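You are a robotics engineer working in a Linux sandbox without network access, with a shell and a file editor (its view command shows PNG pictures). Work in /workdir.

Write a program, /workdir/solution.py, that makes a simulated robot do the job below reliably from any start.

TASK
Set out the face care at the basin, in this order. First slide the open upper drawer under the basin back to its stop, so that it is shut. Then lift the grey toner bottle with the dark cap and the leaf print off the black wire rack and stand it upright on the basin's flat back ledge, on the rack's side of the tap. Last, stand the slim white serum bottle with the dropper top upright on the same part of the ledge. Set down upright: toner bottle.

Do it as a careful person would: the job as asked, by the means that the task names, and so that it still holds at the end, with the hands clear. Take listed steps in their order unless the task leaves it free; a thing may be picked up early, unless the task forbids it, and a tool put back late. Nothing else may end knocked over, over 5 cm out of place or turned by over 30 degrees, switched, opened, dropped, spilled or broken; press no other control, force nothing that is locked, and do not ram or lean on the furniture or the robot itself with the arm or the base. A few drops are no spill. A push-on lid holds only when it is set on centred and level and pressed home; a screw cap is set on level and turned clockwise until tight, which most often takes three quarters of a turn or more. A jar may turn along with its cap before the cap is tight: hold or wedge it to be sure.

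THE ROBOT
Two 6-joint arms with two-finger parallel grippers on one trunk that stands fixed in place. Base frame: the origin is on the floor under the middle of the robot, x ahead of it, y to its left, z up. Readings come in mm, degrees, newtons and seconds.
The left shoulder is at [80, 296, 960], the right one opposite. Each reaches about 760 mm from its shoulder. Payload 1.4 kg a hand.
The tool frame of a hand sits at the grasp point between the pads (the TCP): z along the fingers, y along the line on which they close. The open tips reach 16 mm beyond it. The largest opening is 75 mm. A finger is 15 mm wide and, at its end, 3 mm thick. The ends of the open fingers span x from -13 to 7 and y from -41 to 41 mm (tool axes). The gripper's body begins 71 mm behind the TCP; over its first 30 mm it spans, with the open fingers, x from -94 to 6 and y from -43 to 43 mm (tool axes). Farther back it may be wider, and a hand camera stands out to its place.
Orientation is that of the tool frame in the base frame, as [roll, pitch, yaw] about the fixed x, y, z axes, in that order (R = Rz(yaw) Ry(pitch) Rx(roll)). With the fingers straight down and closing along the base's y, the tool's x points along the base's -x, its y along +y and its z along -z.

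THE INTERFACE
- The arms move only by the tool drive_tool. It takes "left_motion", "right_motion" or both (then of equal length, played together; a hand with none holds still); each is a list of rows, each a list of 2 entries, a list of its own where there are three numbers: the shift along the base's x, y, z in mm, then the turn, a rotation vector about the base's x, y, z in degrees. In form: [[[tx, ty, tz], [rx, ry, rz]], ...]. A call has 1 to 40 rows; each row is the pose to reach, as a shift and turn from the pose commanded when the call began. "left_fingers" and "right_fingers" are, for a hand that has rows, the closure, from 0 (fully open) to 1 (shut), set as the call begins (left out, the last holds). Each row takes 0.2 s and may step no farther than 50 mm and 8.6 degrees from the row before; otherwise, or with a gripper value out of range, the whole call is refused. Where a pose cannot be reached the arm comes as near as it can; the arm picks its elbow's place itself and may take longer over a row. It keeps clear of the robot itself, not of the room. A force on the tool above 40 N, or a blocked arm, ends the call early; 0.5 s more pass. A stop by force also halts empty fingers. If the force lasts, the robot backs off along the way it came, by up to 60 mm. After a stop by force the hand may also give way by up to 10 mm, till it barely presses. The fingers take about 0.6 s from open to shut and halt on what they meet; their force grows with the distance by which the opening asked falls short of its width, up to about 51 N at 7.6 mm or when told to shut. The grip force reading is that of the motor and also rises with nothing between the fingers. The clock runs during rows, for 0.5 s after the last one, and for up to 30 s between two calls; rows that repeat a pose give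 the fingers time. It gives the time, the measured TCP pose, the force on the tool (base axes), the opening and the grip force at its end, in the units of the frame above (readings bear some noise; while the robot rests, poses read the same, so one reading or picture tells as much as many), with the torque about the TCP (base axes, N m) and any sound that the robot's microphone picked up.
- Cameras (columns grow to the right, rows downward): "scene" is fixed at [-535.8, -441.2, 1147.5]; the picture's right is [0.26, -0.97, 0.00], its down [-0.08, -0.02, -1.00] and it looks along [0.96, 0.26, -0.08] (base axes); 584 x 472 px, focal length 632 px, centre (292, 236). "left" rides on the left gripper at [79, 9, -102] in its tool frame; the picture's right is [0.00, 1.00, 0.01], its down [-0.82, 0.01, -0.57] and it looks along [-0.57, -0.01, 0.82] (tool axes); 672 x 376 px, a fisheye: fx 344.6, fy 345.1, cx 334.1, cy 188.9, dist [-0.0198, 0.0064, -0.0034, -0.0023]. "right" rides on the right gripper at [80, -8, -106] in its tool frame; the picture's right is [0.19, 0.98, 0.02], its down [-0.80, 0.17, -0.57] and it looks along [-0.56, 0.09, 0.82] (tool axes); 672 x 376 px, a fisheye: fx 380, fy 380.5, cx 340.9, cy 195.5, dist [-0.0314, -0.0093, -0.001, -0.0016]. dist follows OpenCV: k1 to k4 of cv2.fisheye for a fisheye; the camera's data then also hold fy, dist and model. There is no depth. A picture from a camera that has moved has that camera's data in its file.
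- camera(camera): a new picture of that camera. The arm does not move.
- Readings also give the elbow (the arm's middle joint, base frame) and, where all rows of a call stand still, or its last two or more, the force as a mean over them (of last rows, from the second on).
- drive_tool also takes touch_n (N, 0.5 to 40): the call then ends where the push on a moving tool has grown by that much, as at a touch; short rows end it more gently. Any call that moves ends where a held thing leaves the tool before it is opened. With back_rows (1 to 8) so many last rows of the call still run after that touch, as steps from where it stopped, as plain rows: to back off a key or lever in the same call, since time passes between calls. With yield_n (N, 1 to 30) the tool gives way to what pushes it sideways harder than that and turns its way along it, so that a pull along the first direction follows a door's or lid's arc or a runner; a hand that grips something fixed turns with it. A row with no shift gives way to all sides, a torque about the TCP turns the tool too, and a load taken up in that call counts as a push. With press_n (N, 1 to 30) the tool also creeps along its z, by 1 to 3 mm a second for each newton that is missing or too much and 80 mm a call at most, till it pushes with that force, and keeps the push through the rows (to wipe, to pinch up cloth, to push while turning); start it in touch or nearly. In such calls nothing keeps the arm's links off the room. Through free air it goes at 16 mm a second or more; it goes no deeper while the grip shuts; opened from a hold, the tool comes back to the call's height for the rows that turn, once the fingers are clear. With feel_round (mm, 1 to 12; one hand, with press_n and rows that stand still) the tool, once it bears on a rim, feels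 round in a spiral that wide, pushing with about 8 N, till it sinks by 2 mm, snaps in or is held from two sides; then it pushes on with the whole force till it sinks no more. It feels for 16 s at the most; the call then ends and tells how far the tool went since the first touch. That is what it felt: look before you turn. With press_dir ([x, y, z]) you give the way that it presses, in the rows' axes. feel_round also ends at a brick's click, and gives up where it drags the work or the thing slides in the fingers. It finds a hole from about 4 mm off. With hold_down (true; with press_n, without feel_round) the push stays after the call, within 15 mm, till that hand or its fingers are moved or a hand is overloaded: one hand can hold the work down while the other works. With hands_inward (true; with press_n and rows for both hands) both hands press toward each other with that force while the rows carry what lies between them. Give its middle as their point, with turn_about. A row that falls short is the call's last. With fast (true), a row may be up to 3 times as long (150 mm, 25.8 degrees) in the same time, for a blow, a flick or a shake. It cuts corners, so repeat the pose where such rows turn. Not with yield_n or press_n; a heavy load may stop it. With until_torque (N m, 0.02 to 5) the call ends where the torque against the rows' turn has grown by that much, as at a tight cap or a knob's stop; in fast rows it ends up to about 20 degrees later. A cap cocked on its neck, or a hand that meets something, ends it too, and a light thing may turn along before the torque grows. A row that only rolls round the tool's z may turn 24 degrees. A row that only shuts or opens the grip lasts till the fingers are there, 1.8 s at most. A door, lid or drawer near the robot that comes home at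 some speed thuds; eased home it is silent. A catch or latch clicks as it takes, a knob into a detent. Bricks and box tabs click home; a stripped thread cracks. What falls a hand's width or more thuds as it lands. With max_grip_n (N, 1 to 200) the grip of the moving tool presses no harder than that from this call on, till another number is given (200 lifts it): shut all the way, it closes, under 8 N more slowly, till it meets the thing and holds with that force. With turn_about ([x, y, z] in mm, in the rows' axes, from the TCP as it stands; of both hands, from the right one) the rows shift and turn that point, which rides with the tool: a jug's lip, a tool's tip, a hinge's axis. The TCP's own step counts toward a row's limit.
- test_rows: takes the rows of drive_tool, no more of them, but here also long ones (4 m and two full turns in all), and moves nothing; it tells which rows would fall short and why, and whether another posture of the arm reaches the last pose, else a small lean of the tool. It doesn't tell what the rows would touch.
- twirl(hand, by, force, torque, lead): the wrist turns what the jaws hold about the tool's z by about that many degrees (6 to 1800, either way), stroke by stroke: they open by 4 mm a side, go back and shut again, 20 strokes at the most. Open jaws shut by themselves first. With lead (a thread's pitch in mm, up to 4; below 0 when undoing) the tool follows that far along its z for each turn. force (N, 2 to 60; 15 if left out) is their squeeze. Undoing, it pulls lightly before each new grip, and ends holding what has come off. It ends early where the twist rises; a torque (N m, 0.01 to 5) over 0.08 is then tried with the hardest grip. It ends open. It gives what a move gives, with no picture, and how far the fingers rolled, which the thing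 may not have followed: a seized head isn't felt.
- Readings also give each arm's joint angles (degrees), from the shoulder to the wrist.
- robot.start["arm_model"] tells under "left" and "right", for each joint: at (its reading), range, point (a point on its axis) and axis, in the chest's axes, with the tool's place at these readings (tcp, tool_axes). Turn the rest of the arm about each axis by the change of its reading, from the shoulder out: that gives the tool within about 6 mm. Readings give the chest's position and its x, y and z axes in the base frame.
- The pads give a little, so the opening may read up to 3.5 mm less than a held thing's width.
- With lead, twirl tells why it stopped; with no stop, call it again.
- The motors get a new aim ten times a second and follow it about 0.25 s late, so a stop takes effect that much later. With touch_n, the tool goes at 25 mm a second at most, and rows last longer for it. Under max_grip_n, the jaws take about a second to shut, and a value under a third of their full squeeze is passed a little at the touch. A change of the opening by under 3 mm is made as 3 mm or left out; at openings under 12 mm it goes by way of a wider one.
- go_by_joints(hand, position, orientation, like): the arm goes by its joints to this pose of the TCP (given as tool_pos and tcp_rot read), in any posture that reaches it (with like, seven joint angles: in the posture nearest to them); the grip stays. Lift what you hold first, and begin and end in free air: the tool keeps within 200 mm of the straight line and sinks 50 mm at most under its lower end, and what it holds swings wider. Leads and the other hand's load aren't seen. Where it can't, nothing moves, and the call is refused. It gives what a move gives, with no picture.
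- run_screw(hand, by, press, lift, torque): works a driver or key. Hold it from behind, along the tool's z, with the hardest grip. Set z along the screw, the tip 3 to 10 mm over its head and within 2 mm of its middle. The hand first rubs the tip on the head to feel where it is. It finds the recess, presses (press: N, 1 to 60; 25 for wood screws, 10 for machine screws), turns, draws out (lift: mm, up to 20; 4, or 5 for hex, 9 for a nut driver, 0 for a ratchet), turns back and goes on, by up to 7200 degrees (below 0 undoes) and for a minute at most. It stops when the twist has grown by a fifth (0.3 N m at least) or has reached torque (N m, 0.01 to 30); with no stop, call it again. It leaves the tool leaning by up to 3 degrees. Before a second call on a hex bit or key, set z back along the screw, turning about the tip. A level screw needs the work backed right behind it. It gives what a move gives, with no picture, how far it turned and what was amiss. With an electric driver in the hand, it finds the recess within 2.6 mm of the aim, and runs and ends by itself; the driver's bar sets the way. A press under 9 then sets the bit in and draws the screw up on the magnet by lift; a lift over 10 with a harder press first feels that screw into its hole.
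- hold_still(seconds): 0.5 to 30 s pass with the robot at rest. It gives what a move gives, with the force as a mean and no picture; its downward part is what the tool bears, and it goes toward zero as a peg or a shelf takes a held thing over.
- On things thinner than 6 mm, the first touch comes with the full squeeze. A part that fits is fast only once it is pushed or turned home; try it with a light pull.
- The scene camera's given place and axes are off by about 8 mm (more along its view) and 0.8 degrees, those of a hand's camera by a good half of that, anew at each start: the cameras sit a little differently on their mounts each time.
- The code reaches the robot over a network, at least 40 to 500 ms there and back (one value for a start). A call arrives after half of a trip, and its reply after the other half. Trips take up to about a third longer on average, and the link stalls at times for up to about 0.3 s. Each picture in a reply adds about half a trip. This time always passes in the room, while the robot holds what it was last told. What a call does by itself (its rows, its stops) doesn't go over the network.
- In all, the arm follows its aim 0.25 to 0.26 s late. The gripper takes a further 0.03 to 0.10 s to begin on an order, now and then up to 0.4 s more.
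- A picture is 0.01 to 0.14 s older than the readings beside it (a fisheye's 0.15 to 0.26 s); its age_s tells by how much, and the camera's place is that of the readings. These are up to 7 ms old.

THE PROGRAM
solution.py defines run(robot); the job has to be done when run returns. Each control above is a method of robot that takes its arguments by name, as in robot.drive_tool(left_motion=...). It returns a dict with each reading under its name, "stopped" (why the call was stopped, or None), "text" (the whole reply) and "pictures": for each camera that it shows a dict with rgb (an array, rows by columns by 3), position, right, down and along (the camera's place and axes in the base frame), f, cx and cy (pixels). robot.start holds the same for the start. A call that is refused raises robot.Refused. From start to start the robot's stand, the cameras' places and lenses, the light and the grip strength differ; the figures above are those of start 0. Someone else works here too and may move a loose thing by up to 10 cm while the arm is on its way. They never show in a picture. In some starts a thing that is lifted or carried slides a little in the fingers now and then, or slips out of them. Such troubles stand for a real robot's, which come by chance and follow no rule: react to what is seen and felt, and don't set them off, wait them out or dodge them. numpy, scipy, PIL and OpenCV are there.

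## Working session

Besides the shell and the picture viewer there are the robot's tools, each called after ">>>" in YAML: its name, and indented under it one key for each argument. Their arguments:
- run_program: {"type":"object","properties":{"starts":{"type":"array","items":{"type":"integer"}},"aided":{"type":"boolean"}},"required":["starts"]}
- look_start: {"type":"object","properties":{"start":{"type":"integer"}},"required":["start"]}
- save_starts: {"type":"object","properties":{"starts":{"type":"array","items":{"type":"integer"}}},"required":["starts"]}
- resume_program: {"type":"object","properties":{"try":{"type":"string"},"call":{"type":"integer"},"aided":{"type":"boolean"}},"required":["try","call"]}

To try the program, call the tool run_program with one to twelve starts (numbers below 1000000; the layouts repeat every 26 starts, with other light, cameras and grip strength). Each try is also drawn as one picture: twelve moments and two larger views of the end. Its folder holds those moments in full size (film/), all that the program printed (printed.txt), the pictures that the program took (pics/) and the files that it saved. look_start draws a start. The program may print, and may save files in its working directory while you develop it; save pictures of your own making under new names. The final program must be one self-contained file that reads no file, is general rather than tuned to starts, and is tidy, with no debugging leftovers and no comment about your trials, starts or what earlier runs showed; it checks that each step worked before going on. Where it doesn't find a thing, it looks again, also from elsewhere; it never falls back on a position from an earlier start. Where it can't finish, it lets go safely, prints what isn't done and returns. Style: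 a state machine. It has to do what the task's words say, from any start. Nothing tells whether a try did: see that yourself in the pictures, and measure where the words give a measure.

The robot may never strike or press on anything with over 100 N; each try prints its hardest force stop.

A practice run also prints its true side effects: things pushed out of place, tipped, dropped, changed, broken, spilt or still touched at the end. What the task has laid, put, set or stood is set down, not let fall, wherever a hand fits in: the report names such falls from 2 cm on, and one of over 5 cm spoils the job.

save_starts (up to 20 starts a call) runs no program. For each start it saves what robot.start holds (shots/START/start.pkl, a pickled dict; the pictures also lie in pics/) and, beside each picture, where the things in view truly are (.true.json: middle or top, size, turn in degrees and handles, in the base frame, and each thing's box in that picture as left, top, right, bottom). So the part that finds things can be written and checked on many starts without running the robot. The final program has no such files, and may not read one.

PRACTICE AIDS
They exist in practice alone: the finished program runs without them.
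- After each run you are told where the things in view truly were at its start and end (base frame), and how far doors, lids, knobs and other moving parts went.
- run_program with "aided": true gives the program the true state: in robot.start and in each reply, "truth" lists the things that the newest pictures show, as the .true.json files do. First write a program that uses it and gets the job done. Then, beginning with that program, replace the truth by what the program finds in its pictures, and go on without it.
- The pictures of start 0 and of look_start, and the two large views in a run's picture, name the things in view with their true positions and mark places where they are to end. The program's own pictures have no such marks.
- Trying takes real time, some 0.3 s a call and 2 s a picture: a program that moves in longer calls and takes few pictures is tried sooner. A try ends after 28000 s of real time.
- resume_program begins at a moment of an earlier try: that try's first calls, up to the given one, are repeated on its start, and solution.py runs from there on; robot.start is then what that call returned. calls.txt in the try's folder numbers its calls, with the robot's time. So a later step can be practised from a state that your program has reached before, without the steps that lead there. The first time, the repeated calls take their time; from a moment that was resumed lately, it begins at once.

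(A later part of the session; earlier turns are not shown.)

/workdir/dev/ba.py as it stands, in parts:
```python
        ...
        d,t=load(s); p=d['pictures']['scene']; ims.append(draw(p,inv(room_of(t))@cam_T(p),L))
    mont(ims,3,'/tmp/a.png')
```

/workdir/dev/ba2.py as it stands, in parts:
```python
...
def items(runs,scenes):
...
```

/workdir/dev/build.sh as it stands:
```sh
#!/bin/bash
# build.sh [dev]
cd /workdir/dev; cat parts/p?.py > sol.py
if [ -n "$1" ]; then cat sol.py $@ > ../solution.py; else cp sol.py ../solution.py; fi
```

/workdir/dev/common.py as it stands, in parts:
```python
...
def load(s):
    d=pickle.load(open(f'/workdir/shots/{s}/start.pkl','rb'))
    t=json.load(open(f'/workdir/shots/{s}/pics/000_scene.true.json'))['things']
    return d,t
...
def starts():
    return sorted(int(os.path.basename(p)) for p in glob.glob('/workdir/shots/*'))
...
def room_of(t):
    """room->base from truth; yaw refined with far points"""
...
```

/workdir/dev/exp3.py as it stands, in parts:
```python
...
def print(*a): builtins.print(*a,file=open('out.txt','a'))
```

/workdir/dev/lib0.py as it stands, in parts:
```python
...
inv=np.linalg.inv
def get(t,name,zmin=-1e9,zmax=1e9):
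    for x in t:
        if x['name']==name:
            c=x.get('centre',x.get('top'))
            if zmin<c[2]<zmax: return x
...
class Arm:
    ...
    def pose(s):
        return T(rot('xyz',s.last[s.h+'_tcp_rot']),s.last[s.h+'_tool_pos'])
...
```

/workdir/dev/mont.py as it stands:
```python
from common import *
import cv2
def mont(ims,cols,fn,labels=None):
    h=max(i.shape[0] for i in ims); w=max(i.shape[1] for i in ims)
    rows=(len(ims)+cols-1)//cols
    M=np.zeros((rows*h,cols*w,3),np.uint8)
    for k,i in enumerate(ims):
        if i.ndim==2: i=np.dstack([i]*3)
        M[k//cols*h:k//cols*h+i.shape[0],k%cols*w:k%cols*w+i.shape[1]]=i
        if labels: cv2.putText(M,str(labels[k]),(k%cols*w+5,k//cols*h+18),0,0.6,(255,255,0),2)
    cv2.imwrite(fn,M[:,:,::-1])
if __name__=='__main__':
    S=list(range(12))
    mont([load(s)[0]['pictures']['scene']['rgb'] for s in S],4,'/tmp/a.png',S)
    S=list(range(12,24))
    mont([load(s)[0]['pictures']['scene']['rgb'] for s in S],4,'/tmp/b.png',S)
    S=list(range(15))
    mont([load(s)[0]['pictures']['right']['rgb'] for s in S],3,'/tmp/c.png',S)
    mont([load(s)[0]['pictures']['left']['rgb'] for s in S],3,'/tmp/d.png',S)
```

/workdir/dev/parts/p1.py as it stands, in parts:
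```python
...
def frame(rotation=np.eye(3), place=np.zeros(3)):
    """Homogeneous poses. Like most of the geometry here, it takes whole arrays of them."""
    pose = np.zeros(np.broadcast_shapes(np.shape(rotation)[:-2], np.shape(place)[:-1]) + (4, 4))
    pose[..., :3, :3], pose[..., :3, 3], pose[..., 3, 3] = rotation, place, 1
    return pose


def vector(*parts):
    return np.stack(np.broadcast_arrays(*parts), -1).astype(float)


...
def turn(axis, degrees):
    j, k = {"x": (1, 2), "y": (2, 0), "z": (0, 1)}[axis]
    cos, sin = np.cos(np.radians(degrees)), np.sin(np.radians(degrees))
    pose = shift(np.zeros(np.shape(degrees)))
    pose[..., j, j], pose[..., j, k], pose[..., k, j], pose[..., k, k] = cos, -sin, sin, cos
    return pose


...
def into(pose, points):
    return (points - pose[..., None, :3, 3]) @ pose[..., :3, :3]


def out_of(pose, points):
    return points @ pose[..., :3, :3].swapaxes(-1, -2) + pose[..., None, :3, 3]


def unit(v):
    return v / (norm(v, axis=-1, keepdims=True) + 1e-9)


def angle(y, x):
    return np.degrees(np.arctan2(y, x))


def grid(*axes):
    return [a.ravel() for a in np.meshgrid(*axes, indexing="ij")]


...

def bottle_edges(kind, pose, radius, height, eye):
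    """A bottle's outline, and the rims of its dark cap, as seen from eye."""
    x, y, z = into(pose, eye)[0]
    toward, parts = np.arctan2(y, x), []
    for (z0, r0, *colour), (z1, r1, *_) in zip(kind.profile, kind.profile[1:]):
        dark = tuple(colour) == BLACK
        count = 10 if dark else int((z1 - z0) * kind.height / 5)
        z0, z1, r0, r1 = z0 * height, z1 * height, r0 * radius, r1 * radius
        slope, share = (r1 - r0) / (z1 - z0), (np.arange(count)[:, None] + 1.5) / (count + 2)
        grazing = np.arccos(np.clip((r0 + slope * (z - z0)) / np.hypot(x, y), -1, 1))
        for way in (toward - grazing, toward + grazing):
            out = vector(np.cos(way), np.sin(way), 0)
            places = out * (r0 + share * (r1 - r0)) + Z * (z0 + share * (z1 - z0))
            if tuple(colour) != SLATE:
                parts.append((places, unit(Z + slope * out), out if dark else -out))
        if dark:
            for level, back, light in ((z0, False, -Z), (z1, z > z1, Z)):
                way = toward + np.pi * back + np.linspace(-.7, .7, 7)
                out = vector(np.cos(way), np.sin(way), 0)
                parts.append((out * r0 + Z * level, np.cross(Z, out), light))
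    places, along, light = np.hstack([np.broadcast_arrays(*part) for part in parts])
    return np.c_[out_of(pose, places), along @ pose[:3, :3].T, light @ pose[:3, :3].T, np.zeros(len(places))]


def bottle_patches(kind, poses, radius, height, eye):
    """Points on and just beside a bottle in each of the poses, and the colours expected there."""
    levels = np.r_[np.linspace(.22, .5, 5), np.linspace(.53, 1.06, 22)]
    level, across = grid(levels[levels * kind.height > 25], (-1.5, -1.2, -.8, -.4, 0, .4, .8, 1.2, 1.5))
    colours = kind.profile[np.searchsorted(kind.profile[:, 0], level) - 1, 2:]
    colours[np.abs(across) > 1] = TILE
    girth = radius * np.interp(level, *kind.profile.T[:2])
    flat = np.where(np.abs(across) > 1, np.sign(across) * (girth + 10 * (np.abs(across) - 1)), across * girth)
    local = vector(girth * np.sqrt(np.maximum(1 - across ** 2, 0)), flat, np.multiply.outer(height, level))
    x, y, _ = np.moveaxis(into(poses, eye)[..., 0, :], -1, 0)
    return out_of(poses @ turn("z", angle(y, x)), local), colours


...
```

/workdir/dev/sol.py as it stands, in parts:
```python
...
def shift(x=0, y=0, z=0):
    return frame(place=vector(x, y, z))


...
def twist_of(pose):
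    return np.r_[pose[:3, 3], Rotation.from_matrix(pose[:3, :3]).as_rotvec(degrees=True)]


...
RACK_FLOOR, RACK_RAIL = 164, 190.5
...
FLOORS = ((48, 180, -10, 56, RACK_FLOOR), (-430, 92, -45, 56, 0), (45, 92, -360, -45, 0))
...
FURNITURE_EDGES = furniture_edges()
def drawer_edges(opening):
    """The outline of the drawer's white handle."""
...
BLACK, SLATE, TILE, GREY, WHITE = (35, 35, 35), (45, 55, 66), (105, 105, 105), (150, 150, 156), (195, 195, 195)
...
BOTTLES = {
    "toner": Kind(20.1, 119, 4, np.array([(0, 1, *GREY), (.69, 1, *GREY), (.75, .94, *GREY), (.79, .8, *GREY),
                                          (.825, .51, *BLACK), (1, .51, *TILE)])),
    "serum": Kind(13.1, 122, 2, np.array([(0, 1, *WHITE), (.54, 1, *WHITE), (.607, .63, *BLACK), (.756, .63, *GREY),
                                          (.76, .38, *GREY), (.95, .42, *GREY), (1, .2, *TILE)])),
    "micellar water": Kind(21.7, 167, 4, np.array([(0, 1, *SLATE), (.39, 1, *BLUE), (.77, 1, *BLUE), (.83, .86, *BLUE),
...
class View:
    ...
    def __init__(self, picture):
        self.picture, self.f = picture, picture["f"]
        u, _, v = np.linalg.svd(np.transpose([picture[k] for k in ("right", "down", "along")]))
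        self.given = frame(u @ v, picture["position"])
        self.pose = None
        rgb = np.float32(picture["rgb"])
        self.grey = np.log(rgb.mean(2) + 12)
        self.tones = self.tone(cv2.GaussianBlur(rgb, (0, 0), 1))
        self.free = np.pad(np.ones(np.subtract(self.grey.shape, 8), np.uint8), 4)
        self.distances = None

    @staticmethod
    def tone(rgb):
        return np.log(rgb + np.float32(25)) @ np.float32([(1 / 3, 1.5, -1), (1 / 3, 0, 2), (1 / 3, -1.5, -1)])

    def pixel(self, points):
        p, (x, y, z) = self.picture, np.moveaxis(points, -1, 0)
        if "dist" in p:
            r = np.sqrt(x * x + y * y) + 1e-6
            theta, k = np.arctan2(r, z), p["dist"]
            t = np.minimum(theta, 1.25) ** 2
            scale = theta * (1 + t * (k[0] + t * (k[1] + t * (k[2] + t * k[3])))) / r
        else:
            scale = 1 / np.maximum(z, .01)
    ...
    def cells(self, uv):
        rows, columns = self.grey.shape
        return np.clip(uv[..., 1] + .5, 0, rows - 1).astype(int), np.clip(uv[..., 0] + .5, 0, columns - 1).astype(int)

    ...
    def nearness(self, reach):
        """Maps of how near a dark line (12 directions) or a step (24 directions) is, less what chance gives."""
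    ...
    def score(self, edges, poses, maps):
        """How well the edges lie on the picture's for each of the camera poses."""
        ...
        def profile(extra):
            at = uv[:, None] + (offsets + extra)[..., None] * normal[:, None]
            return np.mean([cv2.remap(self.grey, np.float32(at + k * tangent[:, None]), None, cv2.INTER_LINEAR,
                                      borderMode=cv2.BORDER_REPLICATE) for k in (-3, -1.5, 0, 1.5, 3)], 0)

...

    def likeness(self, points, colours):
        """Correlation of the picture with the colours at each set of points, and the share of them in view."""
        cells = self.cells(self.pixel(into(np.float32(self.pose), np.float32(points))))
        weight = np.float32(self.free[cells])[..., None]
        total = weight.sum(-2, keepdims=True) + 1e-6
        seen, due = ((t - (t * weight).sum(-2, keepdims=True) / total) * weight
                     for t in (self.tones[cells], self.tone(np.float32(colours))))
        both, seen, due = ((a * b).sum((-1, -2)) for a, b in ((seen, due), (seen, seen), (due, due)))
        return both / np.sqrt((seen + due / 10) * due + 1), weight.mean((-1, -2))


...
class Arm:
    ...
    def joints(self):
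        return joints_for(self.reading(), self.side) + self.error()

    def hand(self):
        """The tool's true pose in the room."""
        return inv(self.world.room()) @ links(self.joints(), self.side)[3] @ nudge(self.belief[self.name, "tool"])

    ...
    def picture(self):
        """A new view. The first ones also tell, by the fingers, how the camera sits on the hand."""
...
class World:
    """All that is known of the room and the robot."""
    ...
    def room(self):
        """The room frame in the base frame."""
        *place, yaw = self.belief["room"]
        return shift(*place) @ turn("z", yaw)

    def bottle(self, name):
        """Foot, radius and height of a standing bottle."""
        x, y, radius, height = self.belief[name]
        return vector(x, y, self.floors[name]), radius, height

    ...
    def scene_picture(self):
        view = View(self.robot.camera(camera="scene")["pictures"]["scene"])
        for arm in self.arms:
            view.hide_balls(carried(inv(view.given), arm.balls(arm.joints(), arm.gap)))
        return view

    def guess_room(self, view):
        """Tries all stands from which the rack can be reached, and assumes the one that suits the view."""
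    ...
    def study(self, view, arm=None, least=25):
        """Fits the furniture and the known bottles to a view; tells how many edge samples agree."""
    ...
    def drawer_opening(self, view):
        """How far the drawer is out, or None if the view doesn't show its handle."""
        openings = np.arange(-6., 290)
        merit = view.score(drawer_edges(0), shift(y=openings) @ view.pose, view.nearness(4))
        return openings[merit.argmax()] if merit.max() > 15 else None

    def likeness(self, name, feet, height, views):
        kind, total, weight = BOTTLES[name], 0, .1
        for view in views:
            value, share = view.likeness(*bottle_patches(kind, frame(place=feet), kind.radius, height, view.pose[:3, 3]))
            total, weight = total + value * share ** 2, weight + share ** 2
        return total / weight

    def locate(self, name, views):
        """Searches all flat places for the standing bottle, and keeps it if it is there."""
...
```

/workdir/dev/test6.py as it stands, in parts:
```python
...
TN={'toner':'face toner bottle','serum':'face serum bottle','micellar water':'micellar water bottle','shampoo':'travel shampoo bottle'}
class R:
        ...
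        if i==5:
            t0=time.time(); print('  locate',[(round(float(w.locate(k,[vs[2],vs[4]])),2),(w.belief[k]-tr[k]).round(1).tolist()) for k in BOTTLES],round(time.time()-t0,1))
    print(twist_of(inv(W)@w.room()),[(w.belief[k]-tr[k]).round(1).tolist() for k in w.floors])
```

```bash
cd /workdir/dev; sed -i 's/(w.belief\[k\]-tr\[k\]).round(1).tolist()) for k in BOTTLES/k in w.floors and (w.belief[k]-tr[k]).round(1).tolist(),[round(float(w.likeness(k,vector(*tr[k][:2],164),tr[k][3],[u])),2) for u in (vs[2],vs[4])]) for k in BOTTLES/' test6.py; python test6.py 006_start12 006_start7 | grep -v "^[1-4] "
```

```text
006_start12 scene 356 [ 8.1 -3.9  1.7  0.   0.  -0.4] open 82.0
5 164 jump [-0.4 -0.4  0. ] vs BA [ 1.7 -0.1  2.1  0.   0.  -0.1] [] [] None 0.8
  locate [(0.56, [-370.2, 14.2, -0.4, 1.4], [0.31, 0.26]), (0.68, [-2.2, -2.3, 0.1, 1.2], [0.65, 0.59]), (0.44, False, [0.45, 0.36]), (0.55, [-1.5, -1.4, 0.6, 2.0], [0.54, 0.43])] 0.8
6 137 jump [-0.2 -0.5  0. ] vs BA [ 2.4  0.6  0.1  0.1 -0.2 -0. ] [[-370.2, 14.2, -0.4, 1.4], [-2.1, -0.2, -0.2, 0.7]] [0.0, 0.6, 0.51] None 1.2
7 100 jump [-0.1  0.1  1. ] vs BA [-5.8 -7.7  4.  -1.5  1.3  0.2] [[-370.2, 14.2, -0.4, 1.4], [-2.0, -0.9, -0.2, 0.5]] [0.0, 0.67, 0.5] None 1.2
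8 75 jump [ 0.8 -0.1  0.2] vs BA [-2.  -3.2  2.5 -0.6  0.7 -0.2] [[-370.2, 14.2, -0.4, 1.4], [-2.0, -0.6, -0.2, 0.4]] [0.0, 0.67, 0.57] None 1.2
9 59 jump [-0.3 -0.3 -0. ] vs BA [ 0.4 -1.6  1.2 -0.2  0.3 -0.3] [[-370.2, 14.2, -0.4, 1.4], [-2.0, -0.1, -0.2, 0.4]] [0.0, 0.63, 0.49] None 1.2
10 144 jump [ 0.   0.4 -0.3] vs BA [ 1.3 -0.1  1.1  0.  -0.  -0.1] [[-369.3, 16.7, -0.4, 0.3], [-1.7, 0.1, -0.2, 0.5]] [0.15, 0.63, 0.63] None 1.1
11 257 jump [-0.6  0.5  0.5] vs BA [ 0.6 -0.   0.6  0.  -0.  -0. ] [[-369.6, 16.5, -0.5, 0.4], [-1.1, 0.1, -0.2, 0.5]] [-0.28, 0.43, 0.0] None 1.2
12 200 jump [ 0.3 -0.6 -0. ] vs BA [ 1.1 -1.3  0.2 -0.2 -0.1  0. ] [[-369.3, 16.6, -0.3, 0.6], [-0.8, 0.3, -0.2, 0.5]] [-0.1, 0.42, 0.0] None 1.2
13 256 jump [-0.4  0.6 -0.3] vs BA [ 0.6  0.4 -0.5  0.  -0.1 -0. ] [[-369.3, 16.6, -0.3, 0.6], [-0.7, 0.2, -0.2, 0.5]] [-0.01, 0.05, 0.0] None 1.1
14 65 jump [-2.4 -1.4  0.4] vs BA [-5.6  3.7 -6.   0.2  0.6  0.8] [[-369.3, 16.6, -0.3, 0.6], [-0.9, 0.2, -0.2, 0.4]] [0.0, 0.0, 0.0] None 1.2
[11.6 -3.8 -0.9  0.   0.  -0.4] [[-369.3, 16.6, -0.3, 0.6], [-0.9, 0.2, -0.2, 0.4], [-1.0, -0.5, 0.3, 1.8]]
006_start7 scene 574 [-12.1  13.7  -1.2   0.    0.    0.5] open 81.0
5 187 jump [ 0.3 -1.3 -0.1] vs BA [ 0.4  1.   0.3  0.2 -0.   0. ] [] [] None 0.8
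  locate [(0.56, [-3.2, 6.3, -0.4, 1.2], [0.5, 0.51]), (0.76, [-0.3, 0.8, 0.1, 1.2], [0.69, 0.74]), (0.65, [-1.4, 0.6, 1.2, -1.5], [0.58, 0.61]), (0.48, [-0.8, -0.0, -0.4, 2.0], [0.5, 0.35])] 0.7
6 220 jump [ 1.6 -0.1 -0.4] vs BA [-0.8  0.4  0.2  0.1  0.1 -0. ] [[-1.1, 5.3, 0.5, 0.8], [-0.5, 2.3, 0.2, 0.2]] [0.51, 0.7, 0.61, 0.44] None 1.3
7 188 jump [-0.8  0.4  0.2] vs BA [-7.  -7.4  4.2 -1.4  1.5  0.3] [[0.5, 1.0, 0.2, -0.4], [-0.4, 0.8, 0.1, -0.5]] [0.57, 0.69, 0.54, 0.44] None 1.2
8 168 jump [ 0.4 -0.4  0. ] vs BA [-2.9 -2.7  2.  -0.5  0.8 -0.1] [[0.4, 1.2, 0.2, -0.5], [-0.4, 1.0, 0.1, -0.6]] [0.63, 0.68, 0.49, 0.43] None 1.3
9 168 jump [ 0.3 -0.3  0.2] vs BA [-0.7  0.6 -0.6  0.3  0.2 -0.2] [[0.3, 1.4, 0.3, -0.5], [-0.4, 1.2, 0.1, -0.6]] [0.63, 0.63, 0.4, 0.4] None 1.2
10 232 jump [-0.3  0.6 -0.2] vs BA [-0.6  1.2 -0.   0.4  0.1 -0.1] [[0.1, 1.3, 0.2, -0.5], [-0.6, 1.3, 0.2, -0.5]] [0.51, 0.71, 0.58, 0.61] None 1.3
11 312 jump [-1.4  1.2 -0.4] vs BA [ 0.2 -0.   0.4  0.  -0.   0. ] [[0.3, 1.1, 0.2, -0.5], [-0.6, 0.9, 0.1, -0.4]] [-0.0, 0.51, 0.12, -0.0] None 1.2
12 222 jump [ 0.1 -0.2 -0.7] vs BA [-0.5 -0.1  0.1 -0.   0.1  0. ] [[0.1, 1.2, 0.3, -0.4], [-0.5, 1.0, 0.2, -0.4]] [0.0, 0.39, 0.01, 0.0] None 1.2
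13 317 jump [-1.5  1.1 -0. ] vs BA [ 0.7 -0.4 -0.2 -0.1 -0.1 -0. ] [[0.2, 1.2, 0.3, -0.4], [-0.5, 0.9, 0.2, -0.3]] [0.0, 0.14, 0.06, 0.0] None 1.3
14 89 jump [-5.4 -0.1 -0.9] vs BA [ 1.9 -0.5 -0.4 -0.4 -0.2  0.5] [[0.1, 1.3, 0.3, -0.4], [-0.6, 0.9, 0.2, -0.3]] [0.0, 0.0, 0.0, 0.0] None 1.2
[-1.4  1.2 -0.6  0.   0.  -0.1] [[0.1, 1.3, 0.3, -0.4], [-0.6, 0.9, 0.2, -0.3], [-0.4, 1.5, 0.5, -0.7], [-1.3, 0.6, 0.1, 1.4]]
```

```bash
cd /workdir/dev; cat > ed.py <<'E'
import glob,re
def rep(a,b):
    n=0
    for f in sorted(glob.glob('/workdir/dev/parts/p?.py')):
        s=open(f).read(); k=s.count(a); n+=k
        if k: open(f,'w').write(s.replace(a,b))
    if n!=1: print('!! count',n,a[:60])
def fn(name,new):
    """replace def name (top level or method)"""
    n=0
    for f in sorted(glob.glob('/workdir/dev/parts/p?.py')):
        L=open(f).read().split('\n')
        for i,l in enumerate(L):
            if l.strip().startswith('def '+name):
                ind=len(l)-len(l.lstrip()); j=i+1
                while j<len(L) and (not L[j].strip() or len(L[j])-len(L[j].lstrip())>ind): j+=1
                if new:
                    while not L[j-1].strip(): j-=1
                L[i:j]=new.strip('\n').split('\n') if new else []; open(f,'w').write('\n'.join(L)); n+=1; break
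    if n!=1: print('!! count',n,name)
E
python - <<'E'
from ed import *
fn('bottle_patches(','''
def bottle_contrasts(kind):
    """Pairs of points across a bottle's borders, with the change of tone between them.

    A row holds the level as a share of the height, both points' offsets from there (x points at the
    viewer) and the direction of the change.
    """
    rows = []
    for i, ((z0, r0, *colour), (z1, r1, *above)) in enumerate(zip(kind.profile, kind.profile[1:])):
        count = 6 if i == kind.neck else int((z1 - z0) * kind.height / 8) + 1
        for z, r in np.linspace((z0, r0 * kind.radius), (z1, r1 * kind.radius), count + 2)[1:-1]:
            if z * kind.height > RACK_RAIL - RACK_FLOOR and tuple(colour) != SLATE:
                rows += [np.r_[z, side * (r - 2.5), side * (r + 2.5), unit(tone(TILE) - tone(colour))] for side in (Y, -Y)]
        if above != colour:
            for way in np.linspace(-.8, .8, 9):
                rim = vector(np.cos(way), np.sin(way), 0) * r1 * kind.radius
                over = rim * Y + Z * .7 * rim[0] if z1 == 1 else rim
                rows.append(np.r_[z1, rim - 3 * Z, over + 3 * Z, unit(tone(above) - tone(colour))])
    return np.array(rows)
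''')
rep('''    @staticmethod
    def tone(rgb):
        return np.log(rgb + np.float32(25)) @ np.float32([(1 / 3, 1.5, -1), (1 / 3, 0, 2), (1 / 3, -1.5, -1)])

''','')
rep('self.tone(cv2','tone(cv2')
rep('def bottle_edges(','''def tone(rgb):
    """Brightness and two hue components, on a scale where the strength of the light drops out."""
    return np.log(np.float32(rgb) + 25) @ np.float32([(1 / 3, 1.5, -1), (1 / 3, 0, 2), (1 / 3, -1.5, -1)])


def bottle_edges(''')
fn('likeness(self, points','''
    def likeness(self, kind, poses, height):
        """How much (-1 to 1) each pose looks like that bottle, and the share of it that is in view."""
        level, inner, outer, change = np.split(bottle_contrasts(kind), (1, 4, 7), 1)
        x, y, _ = np.moveaxis(into(poses, self.pose[:3, 3])[..., 0, :], -1, 0)
        facing = np.float32(inv(self.pose) @ poses @ turn("z", angle(y, x)))
        inner, outer = (self.cells(self.pixel(out_of(facing, np.float32(np.multiply.outer(height, level * Z) + offset))))
                        for offset in (inner, outer))
        seen = self.free[inner] * self.free[outer]
        agreement = np.tanh(((self.tones[outer] - self.tones[inner]) * change).sum(-1) / .15)
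        return (agreement * seen).sum(-1) / (seen.sum(-1) + 1), seen.mean(-1)
''')
fn('likeness(self, name','''
    def likeness(self, name, feet, height, views):
        values, shares = np.swapaxes([view.likeness(BOTTLES[name], frame(place=feet), height) for view in views], 0, 1)
        return (values * shares ** 2).sum(0) / np.maximum((shares ** 2).sum(0), .7 * len(views))
''')
E
./build.sh; cat > tloc.py <<'E'
exec(open('test6.py').read().split('for r in sys')[0])
for r in sys.argv[1:]:
    W,log=pickle.load(open(f'../runs/{r}/log.pkl','rb'))
    tr={}
    for n,t in TN.items():
        b=next(c.get(l['truth'],t,900) for l in log if 'truth' in l and c.get(l['truth'],t,900)); tr[n]=np.r_[into(W,np.array(b['centre']))[0,:2],b['size'][0]/2,b['size'][2]]
    rb=R(); rb.start=rb.cur=log[0]; w=World(rb); v=w.scene_picture(); w.guess_room(v); n=w.study(v); a=w.arms[0]; vs=[]
    for i,l in enumerate([l for l in log[1:] if 'right' in l['pictures']][:9],1):
        rb.cur=l; q=a.joints(); w.readings=l; a.way=np.sign(a.joints()-q); v=a.picture(); h=a.hand(); n=w.study(v,a); vs.append(v)
        if i==5:
            V=[vs[2],vs[4]]
            feet = np.vstack([vector(*grid(np.arange(x0, x1, 2), np.arange(y0, y1, 4), [z])) for x0, x1, y0, y1, z in FLOORS])
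            for k in BOTTLES:
                m=w.likeness(k,feet,BOTTLES[k].height,V); far=norm(feet-(*tr[k][:2],164),axis=1)>25
                print(r,k,round(float(w.locate(k,V)),2),'false',m[far].max().round(2),k in w.floors and (w.belief[k]-tr[k]))
    print('   end',[(w.belief[k]-tr[k]).round(1).tolist() for k in w.floors],[round(float(w.likeness(k,*w.bottle(k)[::2],[v])),2) for k in w.floors])
E
python tloc.py 006_start12 006_start7 006_start2 006_start16 006_start23
```

```text
006_start12 toner 0.64 false 0.44 [-5.2  9.2 -0.4  1.4]
006_start12 serum 0.79 false 0.42 [-3.2 -6.3  0.1  3. ]
006_start12 micellar water 0.75 false 0.26 [-2.8 -2.2  0.2 -2. ]
006_start12 shampoo 0.86 false 0.63 [-1.5  0.6  0.6  3. ]
   end [[-3.4, 10.2, 0.8, 3.2], [-2.6, -1.6, -0.3, 3.8], [-1.0, -1.5, -0.3, -0.3], [-1.2, -1.2, 0.3, 1.9]] [0.22, 0.42, 0.19, 0.83]
006_start7 toner 0.76 false 0.33 [ 0.8 -3.7 -0.4  1.2]
006_start7 serum 0.9 false 0.55 [-0.3  0.8  0.1  3. ]
006_start7 micellar water 0.85 false 0.48 [-2.4  2.6  1.2 -1.5]
006_start7 shampoo 0.82 false 0.59 [-0.8 -0.  -0.4  2. ]
   end [[0.5, -0.2, 0.1, -0.9], [-0.3, 1.0, 0.1, -0.5], [-0.4, 1.3, 0.4, -1.0], [-0.6, 0.1, -0.0, 1.4]] [0.84, 0.4, 0.61, 0.85]
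006_start2 toner 0.78 false 0.46 [-0.5 -5.1 -0.4  1. ]
006_start2 serum 0.77 false 0.32 [ 1.9 -2.9 -0.4  1.5]
006_start2 micellar water 0.83 false 0.36 [-0.8  3.2  0.2 -1.5]
006_start2 shampoo 0.77 false 0.51 [-0.9  2.4  0.1  3. ]
   end [[-1.1, 0.5, 0.4, 0.9], [0.1, 1.2, 0.2, 0.7], [-0.8, 1.6, 0.2, 0.8], [-2.0, 1.9, 0.2, 2.9]] [0.9, 0.21, 0.46, 0.88]
006_start16 toner 0.0 false 0.0 False
006_start16 serum 0.0 false 0.0 False
006_start16 micellar water 0.0 false 0.0 False
006_start16 shampoo 0.0 false 0.0 False
   end [] []
006_start23 toner 0.84 false 0.31 [ 0.5 -4.4 -0.4  0.4]
006_start23 serum 0.85 false 0.2 [-0.6 -5.5 -0.4  0.5]
006_start23 micellar water 0.77 false 0.28 [-0.3  5.8  0.7 -0.5]
006_start23 shampoo 0.83 false 0.45 [-0.7  1.7 -0.4  3. ]
   end [[0.3, -1.6, -0.0, -1.3], [-0.9, -0.6, -0.1, -0.8], [-0.3, 0.4, 0.0, -0.4], [-0.3, 0.0, -0.1, 2.0]] [0.77, 0.48, 0.43, 0.91]
```

```bash
cd /workdir/dev; cat > ov.py <<'E'
from sol import *
def overlay(w,v,k=1,gam=.7,extra=None):
    im=cv2.resize(((v.picture['rgb']/255.)**gam*255).astype(np.uint8),None,fx=k,fy=k,interpolation=cv2.INTER_CUBIC)
    E=[(FURNITURE_EDGES,(255,0,0))]+[(bottle_edges(BOTTLES[n],shift(*w.bottle(n)[0]),*w.bottle(n)[1:],v.pose[:3,3]),(0,255,0)) for n in w.floors]
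    if w.opening is not None: E.append((drawer_edges(w.opening),(0,120,255)))
    if extra is not None: E.append((extra,(255,255,0)))
    for e,col in E:
        for a,b in (v.pixel(into(v.pose,e[:,:3]))+.5)*k-.5:
            if 0<=a<im.shape[1]-1 and 0<=b<im.shape[0]-1: im[int(b):int(b)+2,int(a):int(a)+2]=col
    return im[::-1,::-1].copy() if 'dist' in v.picture else im
E
sed -e 's/^    print(.   end.*/    mont(ims,3,"\/tmp\/a.png")/' -e 's/^        if i==5:/        if i in(7,9): ims.append(overlay(w,v,2)[250:,450:1050])\n        if i==5:/' -e 's/^            for k in BOTTLES:/            [w.locate(k,V) for k in BOTTLES]; ims=[overlay(w,u,2)[250:,450:1050] for u in V]\n            for k in []:/' tloc.py > t2.py; sed -i '1a from ov import overlay\nfrom mont import mont' t2.py; sed -i 's/mont(ims,3/mont(ims,2/' t2.py; python t2.py 006_start12; python test6.py 006_start16 | head -4
```

```text
006_start16 scene 400 [-531.7 -555.8   13.9    0.     0.    98.4] open None
1 81 jump [-22.2 -11.8  -3.3] vs BA [ 260.1  -61.3 -239.9    0.3  -97.6   22.2] [] [] None 1.3
2 0 jump [0.1 0.  0. ] vs BA [ 146.8    1.  -396.9   -0.8 -100.2   -3.4] [] [] None 1.2
3 0 jump [ 0.1  0.  -0. ] vs BA [ -84.4  138.5 -388.1   -0.4  -94.3  -35.7] [] [] None 1.1
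```

View /tmp/a.png

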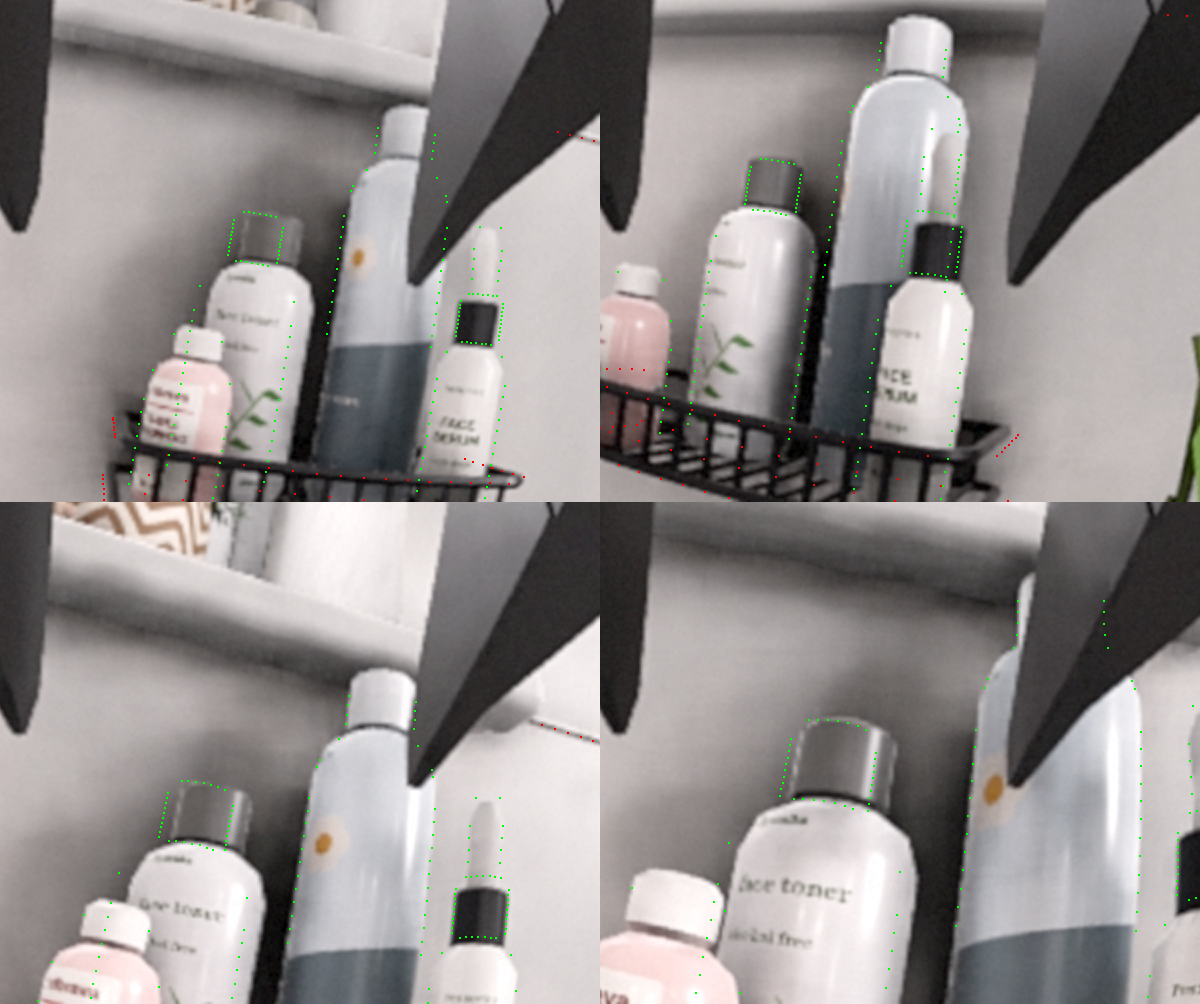

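```bash
cd /workdir/dev; cat > tglob.py <<'E'
import common as c, time, sys
from sol import *
np.set_printoptions(precision=1,suppress=True,linewidth=200)
class R:
    def camera(s,camera): return s.start
for s in (map(int,sys.argv[2:]) if sys.argv[2:] else c.starts()):
    d,t=c.load(s); W=c.room_of(t); rb=R(); rb.start=d; out=[]; t0=time.time()
    for seed in range(int(sys.argv[1])):
        w=World(rb); w.random=w.belief.random=np.random.default_rng(seed); v=w.scene_picture(); w.guess_room(v); n=w.study(v); e=twist_of(inv(W)@w.room())
        out.append((n,int(v.score(FURNITURE_EDGES,v.pose[None],v.nearness(3))[0]),int(norm(e[:3])),round(float(e[5]),1),w.drawer_opening(v) and int(w.drawer_opening(v))))
    print(s,*out,round(time.time()-t0))
E
python tglob.py 5 16 19 17 20 4 1; python - <<'E'
from mont import *
mont([cv2.resize(load(s)[0]['pictures']['scene']['rgb'],None,fx=1.3,fy=1.3,interpolation=cv2.INTER_CUBIC) for s in (16,13)],2,'/tmp/a.png')
E
```

```text
16 (400, 194, 769, 98.4, None) (305, 199, 21, 4.0, 78) (449, 221, 661, 98.5, None) (305, 199, 25, 4.3, 78) (319, 192, 8, 3.0, 78) 17
19 (216, 150, 25, -0.9, 78) (216, 150, 25, -0.9, 78) (215, 149, 26, -0.9, 78) (215, 150, 25, -0.9, 78) (213, 149, 25, -0.9, 78) 16
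17 (327, 196, 21, -0.2, None) (328, 195, 21, -0.2, None) (328, 196, 21, -0.2, None) (327, 196, 21, -0.2, None) (328, 195, 21, -0.2, None) 15
20 (411, 267, 15, -0.3, 82) (410, 267, 13, -0.3, 82) (410, 267, 11, -0.2, 82) (411, 267, 15, -0.3, 82) (410, 267, 16, -0.3, 82) 15
4 (298, 212, 5, 0.5, 80) (300, 212, 5, 0.5, 79) (299, 212, 5, 0.5, 80) (300, 212, 5, 0.5, 80) (299, 212, 5, 0.5, 80) 17
1 (385, 266, 24, -0.3, 79) (385, 266, 24, -0.3, 79) (386, 266, 24, -0.3, 79) (385, 266, 24, -0.3, 79) (386, 266, 24, -0.3, 79) 18
```

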